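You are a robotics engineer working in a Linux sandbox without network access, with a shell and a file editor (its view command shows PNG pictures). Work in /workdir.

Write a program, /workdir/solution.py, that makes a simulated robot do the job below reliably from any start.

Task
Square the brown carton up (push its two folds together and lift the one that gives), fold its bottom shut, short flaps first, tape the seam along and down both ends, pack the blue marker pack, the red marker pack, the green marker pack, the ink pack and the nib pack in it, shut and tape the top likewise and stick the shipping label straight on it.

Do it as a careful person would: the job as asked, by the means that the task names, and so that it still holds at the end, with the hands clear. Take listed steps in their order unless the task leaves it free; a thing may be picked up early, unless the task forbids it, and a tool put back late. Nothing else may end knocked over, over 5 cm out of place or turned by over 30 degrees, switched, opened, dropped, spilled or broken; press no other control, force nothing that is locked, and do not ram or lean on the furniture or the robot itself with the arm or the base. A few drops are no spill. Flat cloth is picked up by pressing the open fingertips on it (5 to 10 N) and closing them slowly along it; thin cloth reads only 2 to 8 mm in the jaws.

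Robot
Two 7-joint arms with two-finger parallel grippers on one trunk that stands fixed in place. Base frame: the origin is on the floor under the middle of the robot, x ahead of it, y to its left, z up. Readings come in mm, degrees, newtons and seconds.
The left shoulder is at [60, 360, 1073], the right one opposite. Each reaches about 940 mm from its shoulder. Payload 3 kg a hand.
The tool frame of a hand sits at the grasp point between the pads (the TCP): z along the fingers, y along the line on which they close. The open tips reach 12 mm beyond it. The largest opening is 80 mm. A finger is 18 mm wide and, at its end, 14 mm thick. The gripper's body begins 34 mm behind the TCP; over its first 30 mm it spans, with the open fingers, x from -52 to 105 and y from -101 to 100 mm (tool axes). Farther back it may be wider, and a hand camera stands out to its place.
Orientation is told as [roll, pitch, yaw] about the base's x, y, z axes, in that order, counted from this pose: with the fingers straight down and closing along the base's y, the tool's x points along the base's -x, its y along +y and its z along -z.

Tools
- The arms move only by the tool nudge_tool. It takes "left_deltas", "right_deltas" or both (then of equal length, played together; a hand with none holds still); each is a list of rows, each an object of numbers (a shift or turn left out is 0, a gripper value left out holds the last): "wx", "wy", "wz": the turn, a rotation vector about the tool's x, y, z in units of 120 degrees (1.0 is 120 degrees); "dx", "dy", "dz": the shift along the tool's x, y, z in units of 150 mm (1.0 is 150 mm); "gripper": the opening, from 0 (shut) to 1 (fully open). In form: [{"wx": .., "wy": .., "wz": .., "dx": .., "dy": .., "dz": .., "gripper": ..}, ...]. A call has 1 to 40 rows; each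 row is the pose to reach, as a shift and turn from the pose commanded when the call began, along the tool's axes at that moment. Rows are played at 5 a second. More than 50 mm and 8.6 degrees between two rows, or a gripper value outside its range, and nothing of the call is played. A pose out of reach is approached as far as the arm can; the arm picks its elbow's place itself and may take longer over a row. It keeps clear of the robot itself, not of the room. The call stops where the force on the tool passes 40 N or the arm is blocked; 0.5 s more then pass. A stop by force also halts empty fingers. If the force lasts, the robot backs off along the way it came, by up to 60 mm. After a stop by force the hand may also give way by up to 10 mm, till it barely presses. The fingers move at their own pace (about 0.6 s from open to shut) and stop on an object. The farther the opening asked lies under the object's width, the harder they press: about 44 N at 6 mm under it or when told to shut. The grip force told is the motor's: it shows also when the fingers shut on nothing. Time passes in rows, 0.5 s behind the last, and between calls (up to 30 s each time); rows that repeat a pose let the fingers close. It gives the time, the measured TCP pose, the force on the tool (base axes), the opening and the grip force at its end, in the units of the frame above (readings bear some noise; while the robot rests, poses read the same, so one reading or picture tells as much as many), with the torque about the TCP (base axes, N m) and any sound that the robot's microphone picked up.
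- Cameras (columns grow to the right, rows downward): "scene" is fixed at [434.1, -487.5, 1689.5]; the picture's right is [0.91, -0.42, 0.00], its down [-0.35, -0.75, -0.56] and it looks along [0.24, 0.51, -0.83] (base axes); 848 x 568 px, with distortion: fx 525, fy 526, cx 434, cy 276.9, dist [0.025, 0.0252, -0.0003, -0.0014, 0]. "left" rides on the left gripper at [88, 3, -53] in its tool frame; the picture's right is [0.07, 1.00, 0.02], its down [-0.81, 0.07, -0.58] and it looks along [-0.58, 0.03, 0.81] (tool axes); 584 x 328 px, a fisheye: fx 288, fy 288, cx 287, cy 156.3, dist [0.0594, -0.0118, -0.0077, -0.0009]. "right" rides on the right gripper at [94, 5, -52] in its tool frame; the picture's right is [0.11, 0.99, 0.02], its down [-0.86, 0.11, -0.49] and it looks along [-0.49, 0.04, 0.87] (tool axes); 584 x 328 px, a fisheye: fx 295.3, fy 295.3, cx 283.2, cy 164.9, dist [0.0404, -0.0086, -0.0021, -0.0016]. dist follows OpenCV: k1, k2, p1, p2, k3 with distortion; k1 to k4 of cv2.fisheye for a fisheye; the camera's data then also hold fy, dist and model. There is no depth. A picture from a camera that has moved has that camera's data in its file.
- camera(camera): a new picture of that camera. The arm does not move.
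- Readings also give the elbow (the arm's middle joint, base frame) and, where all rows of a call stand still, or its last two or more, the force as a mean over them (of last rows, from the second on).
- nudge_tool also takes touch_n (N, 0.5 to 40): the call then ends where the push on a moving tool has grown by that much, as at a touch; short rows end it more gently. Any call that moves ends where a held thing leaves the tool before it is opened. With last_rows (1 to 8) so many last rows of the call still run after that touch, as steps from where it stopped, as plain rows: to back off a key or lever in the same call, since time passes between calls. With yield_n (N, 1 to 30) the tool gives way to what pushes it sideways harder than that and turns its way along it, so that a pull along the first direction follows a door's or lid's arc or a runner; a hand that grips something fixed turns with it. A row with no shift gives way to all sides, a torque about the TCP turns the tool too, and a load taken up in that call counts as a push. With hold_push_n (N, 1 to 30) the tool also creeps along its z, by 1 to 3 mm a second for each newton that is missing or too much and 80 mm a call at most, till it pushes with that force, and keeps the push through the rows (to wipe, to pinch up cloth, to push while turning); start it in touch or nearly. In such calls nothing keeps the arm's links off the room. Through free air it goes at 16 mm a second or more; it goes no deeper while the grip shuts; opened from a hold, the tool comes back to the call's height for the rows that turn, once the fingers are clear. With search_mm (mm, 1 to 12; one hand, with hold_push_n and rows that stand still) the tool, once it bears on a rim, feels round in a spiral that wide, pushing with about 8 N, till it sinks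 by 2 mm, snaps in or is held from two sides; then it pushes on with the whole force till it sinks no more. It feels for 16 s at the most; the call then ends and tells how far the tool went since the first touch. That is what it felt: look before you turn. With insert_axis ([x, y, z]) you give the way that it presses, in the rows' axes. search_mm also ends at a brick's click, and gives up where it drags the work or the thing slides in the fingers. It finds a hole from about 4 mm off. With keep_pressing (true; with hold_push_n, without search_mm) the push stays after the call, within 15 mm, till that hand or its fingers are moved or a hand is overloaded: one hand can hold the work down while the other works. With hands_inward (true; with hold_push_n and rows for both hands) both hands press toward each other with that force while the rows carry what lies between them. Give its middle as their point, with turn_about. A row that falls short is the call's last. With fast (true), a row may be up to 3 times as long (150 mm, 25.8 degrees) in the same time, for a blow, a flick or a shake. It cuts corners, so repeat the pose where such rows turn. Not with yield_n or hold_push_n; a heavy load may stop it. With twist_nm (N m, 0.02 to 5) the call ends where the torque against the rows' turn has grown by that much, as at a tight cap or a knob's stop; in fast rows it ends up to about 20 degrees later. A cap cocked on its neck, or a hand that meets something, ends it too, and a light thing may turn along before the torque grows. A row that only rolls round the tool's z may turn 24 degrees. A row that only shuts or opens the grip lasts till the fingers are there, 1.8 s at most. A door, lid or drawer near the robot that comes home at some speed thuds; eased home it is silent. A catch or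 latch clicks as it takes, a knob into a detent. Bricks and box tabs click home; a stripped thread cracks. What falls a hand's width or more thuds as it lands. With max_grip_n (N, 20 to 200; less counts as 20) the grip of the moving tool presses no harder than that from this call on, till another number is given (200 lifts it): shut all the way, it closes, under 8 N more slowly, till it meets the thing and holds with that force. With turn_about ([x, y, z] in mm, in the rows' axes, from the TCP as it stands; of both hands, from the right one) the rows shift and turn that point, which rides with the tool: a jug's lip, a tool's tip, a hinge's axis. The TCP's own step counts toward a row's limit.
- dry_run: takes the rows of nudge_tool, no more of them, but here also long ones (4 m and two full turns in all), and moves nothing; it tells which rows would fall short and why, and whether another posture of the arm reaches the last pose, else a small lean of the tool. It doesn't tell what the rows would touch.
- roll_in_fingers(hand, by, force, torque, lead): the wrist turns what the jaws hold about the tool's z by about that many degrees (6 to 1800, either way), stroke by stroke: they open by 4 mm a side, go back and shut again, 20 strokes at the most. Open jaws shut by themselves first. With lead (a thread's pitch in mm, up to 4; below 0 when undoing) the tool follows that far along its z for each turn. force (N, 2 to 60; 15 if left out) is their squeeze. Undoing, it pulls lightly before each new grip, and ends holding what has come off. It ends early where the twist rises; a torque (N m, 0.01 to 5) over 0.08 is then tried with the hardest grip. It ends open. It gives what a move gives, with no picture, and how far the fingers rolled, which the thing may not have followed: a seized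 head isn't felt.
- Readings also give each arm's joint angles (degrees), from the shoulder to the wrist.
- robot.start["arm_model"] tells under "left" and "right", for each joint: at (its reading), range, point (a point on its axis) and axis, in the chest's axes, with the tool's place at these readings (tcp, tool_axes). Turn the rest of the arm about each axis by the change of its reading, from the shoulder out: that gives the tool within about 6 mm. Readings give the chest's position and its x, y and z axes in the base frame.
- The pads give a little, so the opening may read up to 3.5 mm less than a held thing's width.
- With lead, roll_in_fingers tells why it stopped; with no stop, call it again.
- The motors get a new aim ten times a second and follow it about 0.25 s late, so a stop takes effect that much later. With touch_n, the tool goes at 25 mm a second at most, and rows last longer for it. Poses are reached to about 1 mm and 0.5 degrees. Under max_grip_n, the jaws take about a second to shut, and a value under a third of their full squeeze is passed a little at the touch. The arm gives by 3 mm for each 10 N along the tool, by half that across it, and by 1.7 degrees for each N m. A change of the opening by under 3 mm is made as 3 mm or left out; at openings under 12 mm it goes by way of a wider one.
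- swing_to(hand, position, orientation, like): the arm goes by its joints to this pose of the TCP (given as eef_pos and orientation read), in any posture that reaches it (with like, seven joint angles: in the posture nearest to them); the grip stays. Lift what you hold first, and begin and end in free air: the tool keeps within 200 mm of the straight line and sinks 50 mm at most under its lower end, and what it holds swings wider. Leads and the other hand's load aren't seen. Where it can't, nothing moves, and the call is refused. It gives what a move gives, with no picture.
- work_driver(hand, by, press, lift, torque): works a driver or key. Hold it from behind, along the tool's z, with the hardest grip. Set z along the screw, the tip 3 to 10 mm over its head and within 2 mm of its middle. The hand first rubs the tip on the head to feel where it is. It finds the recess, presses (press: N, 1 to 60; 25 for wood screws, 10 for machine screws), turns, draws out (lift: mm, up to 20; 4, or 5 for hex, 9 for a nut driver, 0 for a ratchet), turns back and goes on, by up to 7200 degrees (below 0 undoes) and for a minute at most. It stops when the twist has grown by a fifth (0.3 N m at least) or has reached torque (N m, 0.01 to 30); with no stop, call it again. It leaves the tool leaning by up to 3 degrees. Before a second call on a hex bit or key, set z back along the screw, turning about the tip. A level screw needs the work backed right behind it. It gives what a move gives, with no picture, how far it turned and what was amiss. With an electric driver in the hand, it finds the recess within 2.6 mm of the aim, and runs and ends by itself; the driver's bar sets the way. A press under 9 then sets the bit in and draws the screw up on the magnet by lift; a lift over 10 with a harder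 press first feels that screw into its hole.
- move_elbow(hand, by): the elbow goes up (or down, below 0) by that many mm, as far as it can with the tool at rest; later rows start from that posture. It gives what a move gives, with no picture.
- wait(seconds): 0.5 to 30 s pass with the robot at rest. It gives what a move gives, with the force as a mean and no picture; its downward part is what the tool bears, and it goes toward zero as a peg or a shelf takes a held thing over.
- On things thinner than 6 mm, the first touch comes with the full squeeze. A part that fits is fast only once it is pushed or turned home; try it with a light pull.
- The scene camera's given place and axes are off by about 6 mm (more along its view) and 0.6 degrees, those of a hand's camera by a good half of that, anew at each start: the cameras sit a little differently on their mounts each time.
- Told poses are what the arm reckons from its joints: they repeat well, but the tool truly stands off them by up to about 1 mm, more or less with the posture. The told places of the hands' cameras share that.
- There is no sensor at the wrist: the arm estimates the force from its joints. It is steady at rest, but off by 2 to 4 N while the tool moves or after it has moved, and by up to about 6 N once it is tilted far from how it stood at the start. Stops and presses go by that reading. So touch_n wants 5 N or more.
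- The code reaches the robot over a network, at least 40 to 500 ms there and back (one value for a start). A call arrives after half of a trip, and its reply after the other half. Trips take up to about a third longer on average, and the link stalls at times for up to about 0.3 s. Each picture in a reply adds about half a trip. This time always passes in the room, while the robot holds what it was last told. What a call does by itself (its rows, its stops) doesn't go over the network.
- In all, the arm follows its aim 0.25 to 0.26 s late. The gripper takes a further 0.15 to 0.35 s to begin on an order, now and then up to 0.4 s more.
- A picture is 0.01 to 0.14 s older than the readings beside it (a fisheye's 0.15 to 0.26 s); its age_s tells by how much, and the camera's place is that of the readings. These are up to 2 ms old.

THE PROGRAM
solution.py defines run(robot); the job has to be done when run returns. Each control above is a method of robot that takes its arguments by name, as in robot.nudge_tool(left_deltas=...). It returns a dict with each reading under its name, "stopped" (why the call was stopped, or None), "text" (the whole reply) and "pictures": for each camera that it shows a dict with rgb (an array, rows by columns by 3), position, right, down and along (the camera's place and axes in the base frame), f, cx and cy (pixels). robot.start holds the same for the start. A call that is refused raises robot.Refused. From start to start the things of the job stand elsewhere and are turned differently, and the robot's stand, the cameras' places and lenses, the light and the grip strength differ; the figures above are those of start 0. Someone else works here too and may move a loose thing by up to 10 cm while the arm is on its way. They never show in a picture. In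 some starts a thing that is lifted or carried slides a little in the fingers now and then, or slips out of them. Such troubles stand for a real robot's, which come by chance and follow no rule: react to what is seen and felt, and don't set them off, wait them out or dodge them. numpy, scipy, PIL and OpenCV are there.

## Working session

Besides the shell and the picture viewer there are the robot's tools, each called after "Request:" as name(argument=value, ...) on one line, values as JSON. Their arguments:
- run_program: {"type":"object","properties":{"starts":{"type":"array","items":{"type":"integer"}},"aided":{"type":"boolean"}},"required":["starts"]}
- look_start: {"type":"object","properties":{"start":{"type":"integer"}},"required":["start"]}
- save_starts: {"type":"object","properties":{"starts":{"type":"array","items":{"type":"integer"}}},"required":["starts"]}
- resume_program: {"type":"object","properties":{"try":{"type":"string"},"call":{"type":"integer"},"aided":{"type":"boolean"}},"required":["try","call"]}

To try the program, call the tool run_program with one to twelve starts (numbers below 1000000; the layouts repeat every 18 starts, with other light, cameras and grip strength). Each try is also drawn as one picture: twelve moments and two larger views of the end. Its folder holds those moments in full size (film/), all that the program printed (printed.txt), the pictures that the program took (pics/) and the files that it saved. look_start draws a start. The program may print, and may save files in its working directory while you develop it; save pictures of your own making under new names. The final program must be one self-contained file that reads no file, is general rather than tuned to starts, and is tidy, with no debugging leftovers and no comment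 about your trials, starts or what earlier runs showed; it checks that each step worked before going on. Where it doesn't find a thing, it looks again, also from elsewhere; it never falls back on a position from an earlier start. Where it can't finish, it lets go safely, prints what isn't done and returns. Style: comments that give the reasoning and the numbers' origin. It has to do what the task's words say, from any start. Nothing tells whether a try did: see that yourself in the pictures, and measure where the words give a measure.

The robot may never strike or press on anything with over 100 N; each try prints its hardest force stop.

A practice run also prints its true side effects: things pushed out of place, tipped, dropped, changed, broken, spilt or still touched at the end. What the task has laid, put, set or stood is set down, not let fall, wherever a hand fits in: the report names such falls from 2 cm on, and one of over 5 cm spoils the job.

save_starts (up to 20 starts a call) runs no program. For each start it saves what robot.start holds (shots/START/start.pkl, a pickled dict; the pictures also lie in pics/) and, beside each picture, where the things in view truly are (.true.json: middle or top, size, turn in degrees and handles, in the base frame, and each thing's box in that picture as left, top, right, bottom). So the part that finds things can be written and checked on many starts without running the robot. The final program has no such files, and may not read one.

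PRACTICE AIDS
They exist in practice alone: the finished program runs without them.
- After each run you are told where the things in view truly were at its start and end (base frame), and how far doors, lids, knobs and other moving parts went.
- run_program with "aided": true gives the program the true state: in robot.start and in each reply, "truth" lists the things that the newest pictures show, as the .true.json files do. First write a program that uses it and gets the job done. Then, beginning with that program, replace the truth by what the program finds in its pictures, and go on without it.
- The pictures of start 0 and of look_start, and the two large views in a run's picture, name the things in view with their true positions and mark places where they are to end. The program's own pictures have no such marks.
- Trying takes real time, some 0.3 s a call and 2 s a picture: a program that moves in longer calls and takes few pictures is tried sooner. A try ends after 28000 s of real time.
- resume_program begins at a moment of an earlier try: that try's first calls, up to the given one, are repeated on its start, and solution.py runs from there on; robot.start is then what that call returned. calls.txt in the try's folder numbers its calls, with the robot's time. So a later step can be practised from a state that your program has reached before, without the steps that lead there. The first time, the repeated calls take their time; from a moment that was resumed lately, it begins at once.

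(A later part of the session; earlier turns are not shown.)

```bash
cd /workdir && wc -l dev/src/*
```

```text
  101 dev/src/10_geometry.py
   53 dev/src/15_models.py
  171 dev/src/20_arms.py
  227 dev/src/30_vision.py
  156 dev/src/40_poses.py
  808 dev/src/50_job.py
 1516 total
```

```bash
cd /workdir/dev && cat src/10_geometry.py src/15_models.py src/20_arms.py
```

```text
"""Squares a flat carton up, shuts and tapes its bottom, packs it, shuts, tapes and labels its top.

Lengths are in mm, angles in degrees, forces in N. A pose is a 4 x 4 matrix, so that
`box @ at(0, 0, 50) @ DOWN` reads: 50 mm over the box's foot, fingers straight down.
"""
import contextlib
import itertools
import re

import cv2
import numpy as np
from scipy.optimize import least_squares, minimize
from scipy.spatial.transform import Rotation


# ------------------------------------------------------------------------------------ geometry

def at(x=0.0, y=0.0, z=0.0):
    pose = np.eye(4)
    pose[:3, 3] = x, y, z
    return pose


def turned(vector):
    pose = np.eye(4)
    pose[:3, :3] = cv2.Rodrigues(np.radians(np.array(vector, float)))[0]
    return pose


def rx(angle):
    return turned((angle, 0, 0))


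def ry(angle):
    return turned((0, angle, 0))


def rz(angle):
    return turned((0, 0, angle))


def sin(angle):
    return np.sin(np.radians(angle))


def cos(angle):
    return np.cos(np.radians(angle))


def wrap(angle, period=360):
    return (angle + period / 2) % period - period / 2


def bearing(vector):
    return np.degrees(np.arctan2(vector[1], vector[0]))


def place(pose):
    return pose[:3, 3]


def yaw(pose):
    return bearing(pose[:, 0])


def turn_of(pose):
    return Rotation.from_matrix(pose[:3, :3]).as_rotvec(degrees=True)


def apply(pose, points):
    return np.asarray(points, float) @ pose[:3, :3].T + pose[:3, 3]


def placed(pose, parts):
    return [apply(pose, part) for part in parts]


def slid(pose, x, y, heading):
    """The pose shifted over the table and turned on the spot."""
    return at(x, y) @ at(*place(pose)) @ rz(heading) @ at(*-place(pose)) @ pose


def blend(a, b, share):
    """The pose that lies this share of the straight way, and of the shortest turn, from a to b."""
    return at(*(place(b) - place(a)) * share) @ a @ turned(turn_of(inv(a) @ b) * share)


def block(xs, ys, zs):
    """All combinations of the given coordinates: with two of each, the corners of a block."""
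    return np.array(list(itertools.product(xs, ys, zs)), float)


inv, norm = np.linalg.inv, np.linalg.norm
DOWN = ry(180)  # fingers down, closing along y, the hand's camera toward -x
DOWNWARD = np.array([0.0, 0.0, -1.0])
SIDE = {'left': 1, 'right': -1}
OTHER = {'left': 'right', 'right': 'left'}


class Setback(Exception):
    """A step did not go as planned."""


# ------------------------------------------------------------------------- sizes of the things

# The erected carton. Its frame stands on the table under its middle; x runs along the seam.
HALF_L, HALF_W, CARD, FLAP = 112.0, 77.0, 3.5, 74.0  # half length and width to the card's middle
TUBE = 251.0                                          # from flap tips to flap tips
FOLD = 185.0                                          # the flat carton, middle to either fold

# The tape gun as it lies on its side: x toward its nose, z up, origin under its middle.
HUB = np.array([(38.5 + 36 * cos(a), 10.5 + 36 * sin(a), 54) for a in range(0, 360, 15)])
HANDLE = block((-154, -30), (-29, -5), (15, 43))
GUN = [block((-14, 91), (-42, 63), (0, 58)), block((91, 154), (-63, -10), (0, 55)), block((-154, -14), (-29, -5), (0, 43))]
OVERTURNED = at(z=58) @ rx(180)  # on its other side; a steel plate then hides most of the hub
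GUN_ROOM = block((-190, 20), (-118, 84), (0, 300))  # what the palm sweeps as it takes the gun up

# The label's frame lies in its middle; its end toward -x sticks out of the feeder.
LABEL = block((-57, 57), (-38, 38), (0,))
FEEDER = block((-33, 87), (-60, 60), (-75, 0))

# Each pack's colour and nominal size; the true size, some percent off, is measured.
PACKS = {'blue marker pack': ('blue', (150, 53, 22)), 'red marker pack': ('red', (150, 53, 22)),
         'green marker pack': ('green', (150, 53, 22)), 'ink pack': ('yellow', (76, 43, 41)),
         'nib pack': ('white', (76, 43, 41))}


def brick(length, width, height):
    return block((-length / 2, length / 2), (-width / 2, width / 2), (0, height))


# The flat carton, its bottom flaps toward -x: the walls, the back flaps on top and the front flaps below.
FLAT = [block((-50.5, 50.5), (-FOLD, FOLD), (2, 8)), block((-TUBE / 2, TUBE / 2), (2.5 - FOLD, 35), (8, 11)),
        block((-TUBE / 2, TUBE / 2), (0, FOLD - 2.5), (CARD,)), block((-122, 122), (0, FOLD - 2.5), (9,))]


def lying_tube(angle):
    """The carton on its front wall, its side walls raised by this angle. Origin under that wall."""
    return np.vstack([block((-TUBE / 2, TUBE / 2), np.array((-113.5, 113.5)) - k * 2 * HALF_W * cos(angle),
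                            (k * (2 * HALF_W * sin(angle) + CARD),)) for k in (0, 1)])


def standing_box(hinge, longs, shorts, skew=0.0):
    """The standing carton up to the long flaps' hinges, and its upper flaps. Their angles count
    inward from upright and are given for the -y and +y, and for the -x and +x flap."""
    leaf = lambda half: block((-half, half), (-CARD / 2, CARD / 2), (0, FLAP))
    parts = [brick(2 * HALF_L + CARD, 2 * HALF_W + CARD, hinge - 2)]
    parts += [apply(at(0, s * HALF_W, hinge) @ rx(s * angle), leaf(107.5)) for s, angle in zip((-1, 1), longs)]
    parts += [apply(at(s * HALF_L, 0, hinge - CARD) @ ry(-s * angle) @ rz(90), leaf(72.5)) for s, angle in zip((-1, 1), shorts)]
    return [part + part[:, 1:2] * (sin(skew), cos(skew) - 1, 0) for part in parts]


# Height of the long flaps' hinges: upside down on its open top flaps, and upright on its shut bottom.
HINGE_BOTTOM, HINGE_TOP = 177.0, 106.0


# ---------------------------------------------------------------------------------------- arms

SHOULDER = {hand: np.array([60, 360 * side, 1073]) for hand, side in SIDE.items()}
ELBOW_UP = [20, 30, 0, 100, 0, 60, -45]  # joint angles; the last is the middle of its range


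class Arms:
    """Turns poses in the base frame into the rows of nudge_tool, and keeps the latest readings."""

    def __init__(self, robot):
        self.robot = robot
        self.reply = robot.start
        self.aim = {hand: self.pose(hand) for hand in SIDE}
        self.heard = []
        self.model, self.first = robot.start['arm_model'], dict(self.aim)

    def pose(self, hand):
        roll, pitch, heading = self.reply[hand + '_orientation']
        return at(*self.reply[hand + '_eef_pos']) @ rz(heading) @ ry(pitch) @ rx(roll) @ DOWN

    def gap(self, hand):
        return self.reply[hand + '_finger_gap']

    def holds(self, hand):
        return self.reply[hand + '_grip_force'] > 8 and self.gap(hand) > 0.15  # a label reads 0.3

    def torque(self, hand):
        return np.array(self.reply[hand + '_torque'], float)

    def lag(self, hand):
        """How far the hand is held off its aim. The arm is a spring, so this tells of contact
        without the drift of the force reading."""
        return place(self.pose(hand)) - place(self.aim[hand])

    def move(self, ways, step=40, turn=8, settle=0, **options):
        """ways: for each hand a stop or a list of stops; a stop is a pose, or (pose, opening).
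        Both hands pass their n-th stops together. step and turn are the most a row may take."""
        ways = {hand: way if isinstance(way, list) else [way] for hand, way in ways.items()}
        rows, last = [], {hand: self.aim[hand] for hand in ways}
        for n in range(max(map(len, ways.values()))):
            stops = {hand: way[min(n, len(way) - 1)] for hand, way in ways.items()}
            stops = {hand: s if isinstance(s, tuple) else (s, None) for hand, s in stops.items()}
            legs = [inv(last[hand]) @ pose for hand, (pose, _) in stops.items()]
            count = 1 + int(max(max(norm(place(leg)) / step, norm(turn_of(leg)) / turn) for leg in legs))
            rows += [{hand: (blend(last[hand], pose, (k + 1) / count), gap) for hand, (pose, gap) in stops.items()}
                     for k in range(count)]
            last = {hand: pose for hand, (pose, _) in stops.items()}
        rows += rows[-1:] * settle
        for first in range(0, len(rows), 40):
            self._play(rows[first:first + 40], options)

    def _play(self, rows, options):
        deltas = {hand + '_deltas': [self._delta(hand, *row[hand]) for row in rows] for hand in rows[0]}
        self._note(self.robot.nudge_tool(**deltas, **options), {hand: pose for hand, (pose, _) in rows[-1].items()})

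    def tool(self, hand, joints):
        """The hand's pose at these joint angles."""
        model, pose = self.model[hand], at()
        for point, axis, change in zip(model['point'], model['axis'], np.subtract(joints, model['at'])):
            point = np.add(point, self.reply['chest position'])
            pose = pose @ at(*point) @ turned(np.multiply(axis, change)) @ at(*-point)
        return pose @ self.first[hand]

    def posture(self, hand, pose):
        """Joint angles for this pose, with the elbow up and all joints well off their stops."""
        low, high = np.transpose(self.model[hand]['range'])

        def faults(joints):
            miss = inv(pose) @ self.tool(hand, joints)
            return np.r_[place(miss), 4 * turn_of(miss), (joints - ELBOW_UP) * (1, 1, 2, 0.5, 1, 1, 0.3) / 100,
                         2 * ((2 * joints - low - high) / (high - low)) ** 8]

        seeds = [ELBOW_UP[:4] + [twist, 60, roll] for twist, roll in ((0, -150), (0, 60), (80, -45), (-80, -45))]
        return min((least_squares(faults, seed, ftol=1e-3, max_nfev=40) for seed in seeds), key=lambda found: found.cost).x

    def swing(self, hand, pose, joints):
        """Goes by the joints, which a straight move may leave twisted. Tells whether there was a way."""
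        angles = Rotation.from_matrix((pose @ DOWN)[:3, :3]).as_euler('xyz', degrees=True)
        try:
            reply = self.robot.swing_to(hand=hand, position=place(pose).tolist(), orientation=angles.tolist(), like=joints.tolist())
        except self.robot.Refused:
            return False
        self._note(reply, {hand: pose})
        return True

    def _note(self, reply, goals):
        self.reply, text = reply, reply['text']
        self.heard += re.findall(r'\b(rip|snap)\b', text)
        why = reply['stopped'] or ('out of reach' if 'out of reach' in text else None)
        for hand, pose in goals.items():
            self.aim[hand] = self.pose(hand) if why else pose
        if why:
            raise Setback(f'the arm stopped ({why})')

    def _delta(self, hand, pose, gap):
        leg = inv(self.aim[hand]) @ pose
        delta = dict(zip(('dx', 'dy', 'dz', 'wx', 'wy', 'wz'), np.r_[place(leg) / 150, turn_of(leg) / 120].tolist()))
        if gap is not None:
            delta['gripper'] = float(np.clip(gap / 80, 0, 1))
        return delta

    def grip(self, hand, gap, **options):
        self.move({hand: (self.aim[hand], gap)}, settle=3, **options)
        return self.gap(hand)

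    def held_off(self, hand, direction):
        return -self.lag(hand) @ direction

    def press(self, hand, direction, depth, most):
        """Goes on until something holds the hand this far off its aim (about 2 N for each mm)."""
        gone = 0
        while (missing := depth - self.held_off(hand, direction)) > 0.7:
            if gone > most:
                raise Setback('found nothing to press on')
            self.move({hand: at(*direction * missing) @ self.aim[hand]}, step=4, settle=2)
            gone += missing


def spare_reach(hand, pose):
    """How much farther the arm could stretch. By the arm model the wrist lies 207 mm behind the
    TCP and 88 mm to one side, and gets no farther than 719 mm from the shoulder."""
    x, y, z = apply(inv(pose), SHOULDER[hand])
    return 719 - np.hypot(np.hypot(x, y) - 88, z + 207)


def spare_twist(hand, pose):
    """How much nearer the hand could come to pointing level and straight away from its shoulder:
    the fifth joint stops 16 degrees short of that."""
    outward = (apply(pose, (0, 0, -207)) - SHOULDER[hand])[:2]
    return np.degrees(np.arccos(pose[:2, 2] @ outward / norm(outward))) - 16


def drawn_in(hand, pose):
    """A pose in free air, moved level toward the shoulder as far as the arm needs."""
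    while spare_reach(hand, pose) < 15:
        pose = at(*(SHOULDER[hand] - place(pose))[:2] / 200) @ pose
    return pose


def hand_points(pose, gap):
    """Points on the fingers, the palm, the box beside it, the camera and the flange."""
    fingers = [block((-9, 0, 9), (s * gap / 2, s * (gap / 2 + thick)), (z,))
               for s in (1, -1) for z, thick in ((12, 14), (-7, 17), (-22, 26))]
    return apply(pose, np.vstack(fingers + [
        block((-20, 20), range(-100, 101, 20), (-34, -95)), block((-52,), (-16, 16), (-44,)),
        block((75, 110), (-12, 12), (-48, -82)), block((-45, 0, 45), (-45, 0, 45), (-110, -160))]))


def wrist_points(hand, pose):
    """Points under the wrist, which lies toward the shoulder and bulges 130 mm to the side."""
    inward = bearing(apply(inv(pose), SHOULDER[hand]))
    return apply(pose @ rz(inward), block((50, 90, 130, 170), range(-130, 131, 26), (-165,)))


def clearance(points, obstacles):
    """The least distance of the points from the obstacles (pose, corners of a block); below 0 inside."""
    least = np.inf
    for pose, corners in obstacles:
        local = apply(inv(pose), points)
        out = np.maximum(corners.min(0) - local, local - corners.max(0))
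        least = min(least, (norm(np.maximum(out, 0), axis=1) + np.minimum(out.max(1), 0)).min())
    return least


def surface(corners):
    """Points at most 20 mm apart on the edges of a block."""
    low, high = corners.min(0), corners.max(0)
    points = block(*(np.linspace(a, b, 2 + int((b - a) / 20)) for a, b in zip(low, high)))
    return points[((points == low) | (points == high)).sum(1) > 1]
```

```bash
cd /workdir/dev && cat src/30_vision.py src/40_poses.py
```

```text
# -------------------------------------------------------------------------------------- vision

# Middle and half width of the hue, and the saturation of an edge pixel that is half table.
HUES = {'brown': (29, 16, 0.27), 'red': (0, 18, 0.42), 'green': (138, 35, 0.27),
        'blue': (219, 30, 0.33), 'yellow': (50, 13, 0.5)}


def camera_pose(picture):
    pose = at(*picture['position'])
    axes = np.column_stack([picture[key] for key in ('right', 'down', 'along')])
    pose[:3, :3] = Rotation.from_matrix(axes).as_matrix()
    return pose


def ramp(value, width):
    return np.clip(0.5 + value / width, 0, 1).astype(np.float32)


def filled(shape, outlines):
    """A mask with the convex hull of each set of picture points filled in."""
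    mask = np.zeros(shape, np.uint8)
    for points in outlines:
        cv2.fillConvexPoly(mask, cv2.convexHull(np.round(points * 16).astype(np.int32)), 1, shift=4)
    return mask


def sheet(xs, ys, z):
    """A level grid of points, x along its columns and y along its rows."""
    return np.dstack(np.broadcast_arrays(*np.meshgrid(xs, ys), float(z)))


class View:
    """One picture of a hand's fisheye camera."""

    def __init__(self, hand, picture, tool, gap):
        self.hand, self.rgb, self.pose = hand, picture['rgb'].astype(np.float32), camera_pose(picture)
        self.lens = np.array([[picture['f'], 0, picture['cx']], [0, picture['fy'], picture['cy']], [0, 0, 1]])
        self.dist = np.array(picture['dist'], float)
        fingers = [np.vstack([block((-12, 12), (s * (gap / 2 - 5), s * (gap / 2 + 20)), (16,)),
                              block((-16, 16), (s * (gap / 2 - 5), s * (gap / 2 + 40)), (-25,))]) for s in (1, -1)]
        self.clear = 1 - filled(self.rgb.shape[:2], [self.pixels(apply(tool, f)) for f in fingers]).astype(np.float32)

    def pixels(self, points):
        x, y, z = np.moveaxis(apply(inv(self.pose), points), -1, 0)
        off = np.hypot(x, y) + 1e-9
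        angle = np.arctan2(off, z)
        scale = angle * np.polyval(np.r_[self.dist[::-1], 1], np.minimum(angle, 1.3) ** 2) / off
        return np.stack([x * scale, y * scale], -1) * np.diag(self.lens)[:2] + self.lens[:2, 2]

    def sample(self, layer, points):
        return cv2.remap(layer, self.pixels(points).astype(np.float32), None, cv2.INTER_LINEAR)

    def balance(self, table):
        """Scales the colours so that the grey table top reads 1: that takes out light and colour cast."""
        ground = sheet(range(540, 950, 10), range(-550, 550, 10), table)
        seen = self.sample(self.rgb, ground)[self.sample(self.clear, ground) > 0.99]
        grey = seen[seen[:, 0] < 1.25 * seen[:, 2]]
        self.rgb = self.rgb / np.median(grey if len(grey) > 50 else self.rgb.reshape(-1, 3), axis=0)

    def evidence(self, colour):
        """+1 where the picture has this colour, -1 where it has not, 0 behind the hand's own fingers."""
        hue, saturation, value = cv2.split(cv2.cvtColor(cv2.GaussianBlur(self.rgb, (0, 0), 0.6), cv2.COLOR_RGB2HSV))
        if colour == 'white':
            brightest = np.maximum(cv2.dilate(value, None, iterations=25), 2)
            mask = ramp(value / brightest - 0.76, 0.4) * ramp(0.28 - saturation, 0.1)
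        else:
            middle, width, least = HUES[colour]
            glare = np.maximum(value, 1) if colour != 'brown' else 1  # on glossy things it adds white
            mask = ramp(saturation * glare - least, 0.25) * ramp(width - abs(wrap(hue - middle)), 6)
        if colour != 'brown':  # all other patches are convex, so what print and glare take out is filled in
            outlines = cv2.findContours((mask > 0.6).astype(np.uint8), cv2.RETR_EXTERNAL, cv2.CHAIN_APPROX_SIMPLE)[0]
            mask = np.maximum(mask, filled(mask.shape, outlines))
        return (2 * mask - 1) * self.clear


def from_above(views, colour, points):
    """The mean evidence of the views at these points."""
    seen = sum(view.sample(view.clear, points) for view in views)
    return sum(view.sample(view.evidence(colour), points) for view in views) / np.maximum(seen, 1)


def showing(views, colour, pose, corners):
    """The mean evidence on the top of a block."""
    low, high = corners.min(0), corners.max(0)
    return from_above(views, colour, apply(pose, sheet(*np.linspace(low, high, 30).T[:2], high[2]))).mean()


def search(views, colour, parts, floor, xs, ys, yaws):
    """Slides the thing's plan over the views. The best pose has the colour inside and none around.
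    Returns that contrast (2 at best) and the pose as x, y, heading."""
    cell = 3
    xs, ys = np.arange(*xs, cell), np.arange(*ys, cell)
    plan = from_above(views, colour, sheet(xs, ys, floor + np.vstack(parts)[:, 2].mean()))
    half = int(norm(np.vstack(parts)[:, :2], axis=1).max() / cell) + 8
    found = []
    for angle in yaws:
        inside = filled((2 * half + 1,) * 2, [apply(rz(angle), part)[:, :2] / cell + half for part in parts])
        around = cv2.dilate(inside, None, iterations=7) - cv2.dilate(inside, None, iterations=2)
        match = cv2.filter2D(plan, -1, inside / inside.sum() - around / around.sum())
        _, best, _, (column, row) = cv2.minMaxLoc(match)
        found.append((best, xs[column], ys[row], angle))
    return max(found)


def fit(views, colour, shape, guess, spread):
    """Varies shape's arguments until its outline covers the most of the colour and the least else.
    shape gives convex parts in the base frame; spread is the first step of each argument.
    Returns the arguments and the mean evidence within the outline (1 is a full match)."""
    points = np.vstack(shape(*guess))
    middle = (points.min(0) + points.max(0)) / 2
    reach = norm(points - middle, axis=1).max() + 4 * max(spread)
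    crops = []
    for view in views:  # redrawn as by a pinhole camera aimed at the thing, so straight edges stay straight
        ray = middle - place(view.pose)
        camera = at(*place(view.pose)) @ rz(bearing(ray)) @ ry(np.degrees(np.arccos(ray[2] / norm(ray)))) @ rz(20)
        half = int(500 * min(reach / norm(ray), 0.8))
        grid = np.arange(-half, half + 1)
        crop = view.sample(view.evidence(colour), apply(camera, sheet(grid, grid, 500)))
        if crop.any():
            crops.append((inv(camera), half, crop))

    def covered(steps):
        parts = shape(*guess + steps * spread)
        for to_camera, half, crop in crops:
            outlines = [500 * p[:, :2] / p[:, 2:] + half for p in (apply(to_camera, part) for part in parts)]
            yield crop[filled(crop.shape, outlines).view(bool)]

    steps = np.zeros(len(guess))
    for size in (1, -0.5, 0.2):
        simplex = np.vstack([steps, steps + size * np.eye(len(steps))])
        steps = minimize(lambda s: -sum(float(c.sum()) for c in covered(s)), steps, method='Nelder-Mead',
                         options={'initial_simplex': simplex, 'xatol': abs(size) / 12, 'fatol': np.inf}).x
    inside = np.concatenate([[0], *covered(steps)])
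    return guess + steps * spread, inside.sum() / max(np.count_nonzero(inside), 200)


def mount_errors(views, height):
    """The cameras sit a few mm off their told places. Rays to the same detail from several views
    have to meet; this gives the shift and turn of each camera that makes them do so."""
    ground = sheet(range(450, 1100), range(-600, 600), height)
    sift, details = cv2.SIFT_create(600, contrastThreshold=0.012, enable_precise_upscale=True), []
    for view in views:  # in plans of the table the details stand the same way up in all views
        grey = np.clip(110 * np.sqrt(view.sample(view.rgb, ground).mean(2)), 0, 255).astype(np.uint8)
        usable = cv2.erode((view.sample(view.clear, ground) > 0.99).astype(np.uint8), None, iterations=12)
        spots = {spot.pt: cv2.KeyPoint(*spot.pt, spot.size, 0, 0, spot.octave) for spot in sift.detect(grey, usable)}
        spots, looks = sift.compute(grey, [spot for spot in spots.values() if spot.size < 14])
        details.append((np.array([(*spot.pt, 0) for spot in spots]).reshape(-1, 3) + ground[0, 0], looks))
    pairs = []
    for (i, (here, a)), (j, (there, b)) in itertools.combinations(enumerate(details), 2):
        if len(here) and len(there):
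            near = (norm(here[:, None] - there, axis=2) < 70).astype(np.uint8)
            pairs += [(i, j, *here[m[0].queryIdx], *there[m[0].trainIdx]) for m in cv2.BFMatcher().knnMatch(a, b, 2, near)
                      if len(m) == 2 and m[0].distance < min(0.75 * m[1].distance, 260)]
    if len(pairs) < 60:
        raise Setback('too few details to check the cameras by')
    pairs = np.array(pairs)

    def errors(x):
        return {hand: at(*x[6 * n:6 * n + 3] * 3) @ turned(x[6 * n + 3:6 * n + 6] * 0.35) for n, hand in enumerate(SIDE)}

    def misses(x, limit):
        error = errors(x)
        change = np.array([view.pose @ error[view.hand] @ inv(view.pose) for view in views])
        eyes, rays = np.array([place(view.pose) for view in views]), []
        for index, points in ((pairs[:, 0].astype(int), pairs[:, 2:5]), (pairs[:, 1].astype(int), pairs[:, 5:])):
            rays += [np.einsum('nij,nj->ni', change[index, :3, :3], p) + change[index, :3, 3] for p in (eyes[index], points)]
        across = np.cross(rays[1] - rays[0], rays[3] - rays[2])
        miss = np.sum((rays[2] - rays[0]) * across, 1) / norm(across, axis=1)
        # False pairs count no more than limit. x is in units of the told error and is itself kept small.
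        return np.r_[miss / np.hypot(1, miss / limit), 0.7 * x]

    x = np.zeros(12)
    for limit in (4, 1.5, 0.7):
        x = least_squares(misses, x, args=(limit,)).x
    return errors(x)


def near_edge(views, table):
    """The table's near edge, as a pose with x pointing onto the table: the sharpest long step from
    the lighter floor to the dark top."""
    found = []
    for angle in range(-14, 15):
        ground = apply(at(500, 0, 0) @ rz(angle), sheet(range(-120, 120, 2), range(-400, 400, 8), table))
        steps = []
        for view in views:
            light = np.log(view.sample(view.rgb[..., 2], ground) + 0.1)
            light[view.sample(view.clear, ground) < 0.99] = np.nan
            steps.append(np.clip(light[:, :-3] - light[:, 3:], -0.15, 0.15))
        profile = np.nansum(steps, axis=(0, 1))
        found.append((profile.max(), angle, 2 * profile.argmax() - 117))
    _, angle, x = max(found)
    return at(500, 0, table) @ rz(angle) @ at(x)


def bare_places(views, lid):
    """Counts the places along the seam and 50 mm down both ends that look no different from the card
    beside them. Tape is more orange, or paler where it glares. lid lies in the middle of the top."""
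    end = HALF_L + CARD / 2
    places = [lid @ at(along) for along in np.linspace(-102, 102, 12)]
    places += [lid @ at(s * end, 0, -down) @ ry(s * 90) for s in (1, -1) for down in (12, 30, 48)]
    patches = [sheet(range(-4, 5), np.r_[-far:-near, near:far], 0) for near, far in ((7, 16), (32, 42))]

    def taped(view, spot):
        inside, beside = (view.sample(view.rgb, apply(spot, patch)).mean((0, 1)) + 0.05 for patch in patches)
        in_sight = apply(inv(spot), place(view.pose))[2] > 0 and all(view.sample(view.clear, apply(spot, p)).all() for p in patches)
        return in_sight and norm(np.log(inside / beside)) > 0.15

    return sum(not any(taped(view, spot) for view in views) for spot in places)


class Eyes:
    def __init__(self, robot, arms):
        self.robot, self.arms = robot, arms
        self.mount = {hand: inv(arms.pose(hand)) @ camera_pose(robot.start['pictures'][hand]) for hand in SIDE}
        self.error = {hand: at() for hand in SIDE}

    def viewpoint(self, hand, attitude, target, distance):
        """The hand's pose, turned as given, from which its camera looks at target."""
        return drawn_in(hand, at(*target - apply(attitude @ self.mount[hand], (0, 0, distance))) @ attitude)

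    def shoot(self, hand, table):
        view = View(hand, self.robot.camera(camera=hand)['pictures'][hand], self.arms.pose(hand), self.arms.gap(hand))
        view.pose = view.pose @ self.error[hand]
        view.balance(table)
        return view


# ------------------------------------------------------------- hand poses, in each thing's frame

def squaring_poses(angle, squeeze, sink=0.0):
    """Both hands at the flat carton's folds, the right fold lifted till the walls stand at angle.

    Only the pads have friction, so the right hand is open and lifts with the pad of its outer
    finger. The left one is shut and leans out of the rising wall's way; the carton is walked to
    the right meanwhile, which keeps that hand's camera over the ground that the flat carton had.
    """
    walk = np.interp(angle, (20, 50, 85), (0, 45, 125))
    lean = np.interp(angle, (35, 85), (7, 33))
    left = at(0, FOLD - squeeze / 2 - walk, 1.3 + 18 * sin(lean)) @ rx(-lean) @ rz(-90) @ DOWN @ at(9, 0, -12)
    fold = (150 - FOLD - 150 * cos(angle) - CARD * sin(angle) + squeeze / 2 - walk, 2.3 + 150 * sin(angle) - sink)
    return {'left': left, 'right': at(0, *fold) @ rx(5) @ DOWN @ at(0, 40, -12)}


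def lying_pinch(angle):
    """Level fingers 26 mm over the lying carton's upper bottom flap."""
    return at(26 - TUBE / 2, -2 * HALF_W * cos(angle), 2 * HALF_W * sin(angle) + CARD / 2) @ ry(-90) @ rz(90) @ DOWN


def top_pinch(hinge, angle):
    """The same hold on the back flap of the standing carton."""
    return at(0, HALF_W, hinge) @ rx(angle) @ at(z=FLAP - 26) @ rz(180) @ DOWN


END_PINCH = at(HALF_L, 0, HINGE_TOP - CARD + FLAP - 26) @ rz(90) @ DOWN  # likewise on a short top flap


def clasp(side, gap):
    """Level fingertips on a long wall, this far off it; they stand 36 mm apart to pass on a turn."""
    return at(-65, side * (HALF_W + CARD / 2 + 12 + gap), 150) @ ry(-45) @ rx(-90 * side) @ rz(90 * side) @ DOWN


def fold_out_stroke(hand, side, angle):
    """Shut fingers inside a long top flap that is bent this far out. The far hand ends leaning
    toward the robot, for reach; each leans a little to its own side, away from the other arm."""
    lean = np.interp(angle, (0, 110), (8, -10) if side == 1 else (25, 10))
    tip = apply(at(0, side * HALF_W, HINGE_TOP - 2) @ rx(-side * angle), (0, -10 * side, 55))
    return at(*tip) @ ry(-8 * SIDE[hand]) @ rx(-side * lean) @ rz(-90 * side) @ DOWN @ at(z=-9)


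def side_pinch(hinge, side, angle, back=0.0):
    """Fingers along the hinge, on the near end of a long flap. Rolling the hand folds the flap
    without a sideways push, which would slide the light carton away."""
    lean = np.interp(angle, (-45, 0), (95, 78)) if side == 1 else 78  # saves reach at the far flap
    return at(-100 - back, side * HALF_W, hinge) @ rx(side * angle) @ at(z=62) @ ry(-lean) @ rz(180) @ DOWN


def short_flap_stroke(hinge, end):
    """Shut fingers come from outside and carry a short flap to about 115 degrees; it springs back
    to half of that. Each stage: tip inward and up from the hinge, and the outward lean that keeps
    the two palms apart. 30 mm off the seam, a long flap passes between palm and camera."""
    stages = [(-40, 110, 5), (-36, 56, 5), (-14, 54, 12), (12, 47, 28), (32, 34, 40), (42, 18, 44), (42, 6, 44), (40, -3, 44)]
    return [at(end * (HALF_L - inward), -30, hinge - CARD + up) @ ry(end * lean) @ rz(90) @ DOWN @ at(z=-12)
            for inward, up, lean in stages]


def hold_shorts(hinge, tilt=0.0, out=54.0, up=1.0):
    """The open hand on both short flaps. Tilted, its far finger is down and the near one still up."""
    return at(out, -40, hinge - CARD + up) @ ry(tilt) @ rz(90) @ DOWN @ at(0, 54, -12)


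# The flaps' tips are farther apart than the fingers open, so the far finger takes its flap down first.
HOLD_SHORTS = [(25, 68, 50), (25, 56, 30), (25, 41, 8), (18, 43, 6), (10, 49, 4), (0, 54, 1)]


def press_long(hinge, side, angle):
    """Both tips of the open hand on a long flap, 58 mm from its hinge."""
    tip = apply(at(15, side * HALF_W, hinge) @ rx(side * angle), (0, side * CARD / 2, 58))
    return at(*tip) @ at(0, 5 * side) @ rz(90) @ DOWN @ at(z=-12)


def straddle(hinge, up):
    """A finger on each long flap at the near end, leaning out of the tape gun's way."""
    return at(-80, 0, hinge + up) @ ry(-25) @ DOWN


def hold_top(hinge):
    """Shut fingers on the back long flap, leaning out of the tape gun's way."""
    return at(20, 48, hinge + 14) @ rx(-20) @ DOWN


# The gun is taken at the front of its handle, near its weight; farther back it swivels in the fingers.
GUN_GRIP = at(-43, -17, 31) @ ry(-8) @ DOWN

# It is then stood up on its nose, which the table bears, so that it hangs straight when it is lifted.
GUN_RISE = [at(145 - back, -50, up) @ ry(tilt) @ at(-145, 50) @ GUN_GRIP
            for tilt, back, up in [(tilt, 3.5 * tilt, tilt / 15) for tilt in range(0, 46, 5)] + [(55, 220, 100)]]

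ROLLER_AT_END = HALF_L + CARD / 2 + 12  # the middle of the roller when it touches an end wall


def roller(along, height, lean):
    """The hand that holds the gun nose down with the middle of its roller at this point of the seam."""
    return at(along, 0, height) @ ry(lean + 90) @ rx(90) @ at(-141.5, 50.5, -29) @ GUN_GRIP


# The way to the carton's far end. The gun keeps a slant, so that a slip leaves it on its proper side.
GUN_WAY = [at(0, aside) @ roller(along, 115, 0) @ ry(-18) for along, aside in ((0, -280), (ROLLER_AT_END + 20, -220))]


def gun_hold(gun, point, higher=0, heading=0):
    """The upright hand at this point of a gun that lies on either side."""
    return at(*apply(gun, point)) @ at(z=higher) @ rz(yaw(gun) + heading) @ DOWN


def hanging_way(gun, heading=0):
    """Held at the very end of its handle, the gun swivels under the palm as that is raised round the nose."""
    return [gun_hold(gun, (150 - 280 * cos(tilt), -17, 29), 280 * sin(tilt), heading) for tilt in range(0, 71, 10)]


# The palm is wider than the carton and stops on its rim, with the TCP this high over the table.
DEEPEST = HINGE_TOP + 4 - 34

# Blue and red lie side by side, green on blue, ink and nibs on red. For each pack: how far from its
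# end it is held, the hand's place along the seam (camera and palm have to pass the short flaps), its
# side, its heading (11 degrees bring a marker pack's far end to the wall), and the packs below it.
BERTHS = {'blue marker pack': (12, 48, 1, -11, 0), 'red marker pack': (12, -48, -1, 169, 0),
          'green marker pack': (12, 50, 1, -11, 1), 'ink pack': (44, -50, -1, 169, 1), 'nib pack': (57, 7, -1, -11, 1)}


def packing_poses(name, scale):
    """The hand on the pack as it lies, going into the carton, and letting go. A marker pack is taken
    at a slant, so that its far end has come down when the upright hand is as deep as it gets."""
    inset, along, side, heading, below = BERTHS[name]
    length, width, height = np.array(PACKS[name][1]) * scale
    span = length - inset * scale
    above = DEEPEST - 2 * CARD - below * 22 * scale - height
    slant = np.degrees(np.arcsin(above / span)) if 'marker' in name else 0
    # 47 mm from the middle, the finger's thick root just clears the wall.
    berth = at(along, side * (47 - width / 2), DEEPEST) @ rz(heading) @ DOWN
    # Side by side, two packs fit only if each is brought right up to its wall once it is inside.
    snug = at() if below else at(-5, 4) @ rz(1)
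    return at(span - length / 2, 0, height) @ ry(slant) @ DOWN, at(z=50) @ berth, berth @ snug


def shifting_grips(size, to_shoulder):
    """Holds anywhere along a pack, upright or leaning toward the shoulder for reach. The higher
    fingertip stays 8 mm under the pack's top."""
    length, width, height = size
    for lean, along in itertools.product((0, 7, 14, 20, 25, 30, 40), (0, 0.17, -0.17, 0.34, -0.34)):
        roll, pitch = -lean * sin(to_shoulder), lean * cos(to_shoulder)
        yield at(along * length, 0, height - 8 + 12 * cos(lean) - abs(width / 2 * sin(roll))) @ rx(roll) @ ry(pitch) @ DOWN


# The left camera sees the top and the near end, the right one the top and the far end.
TAPE_VIEWS = {'left': at(-170, 10, 105) @ ry(-12) @ DOWN, 'right': at(205, -105, 150) @ rz(105) @ rx(-15) @ ry(-12) @ DOWN}

# The shutting fingers bend the label's free end up by 35 degrees; any flatter, the palm would meet the table.
LABEL_PINCH = at(-45, 0, 18) @ ry(-55) @ rz(90) @ DOWN

# High on its own side, the last joint in the middle of its range.
REST = {hand: at(450, 400 * side, 1080) @ rz(-45 * side) @ DOWN for hand, side in SIDE.items()}
```

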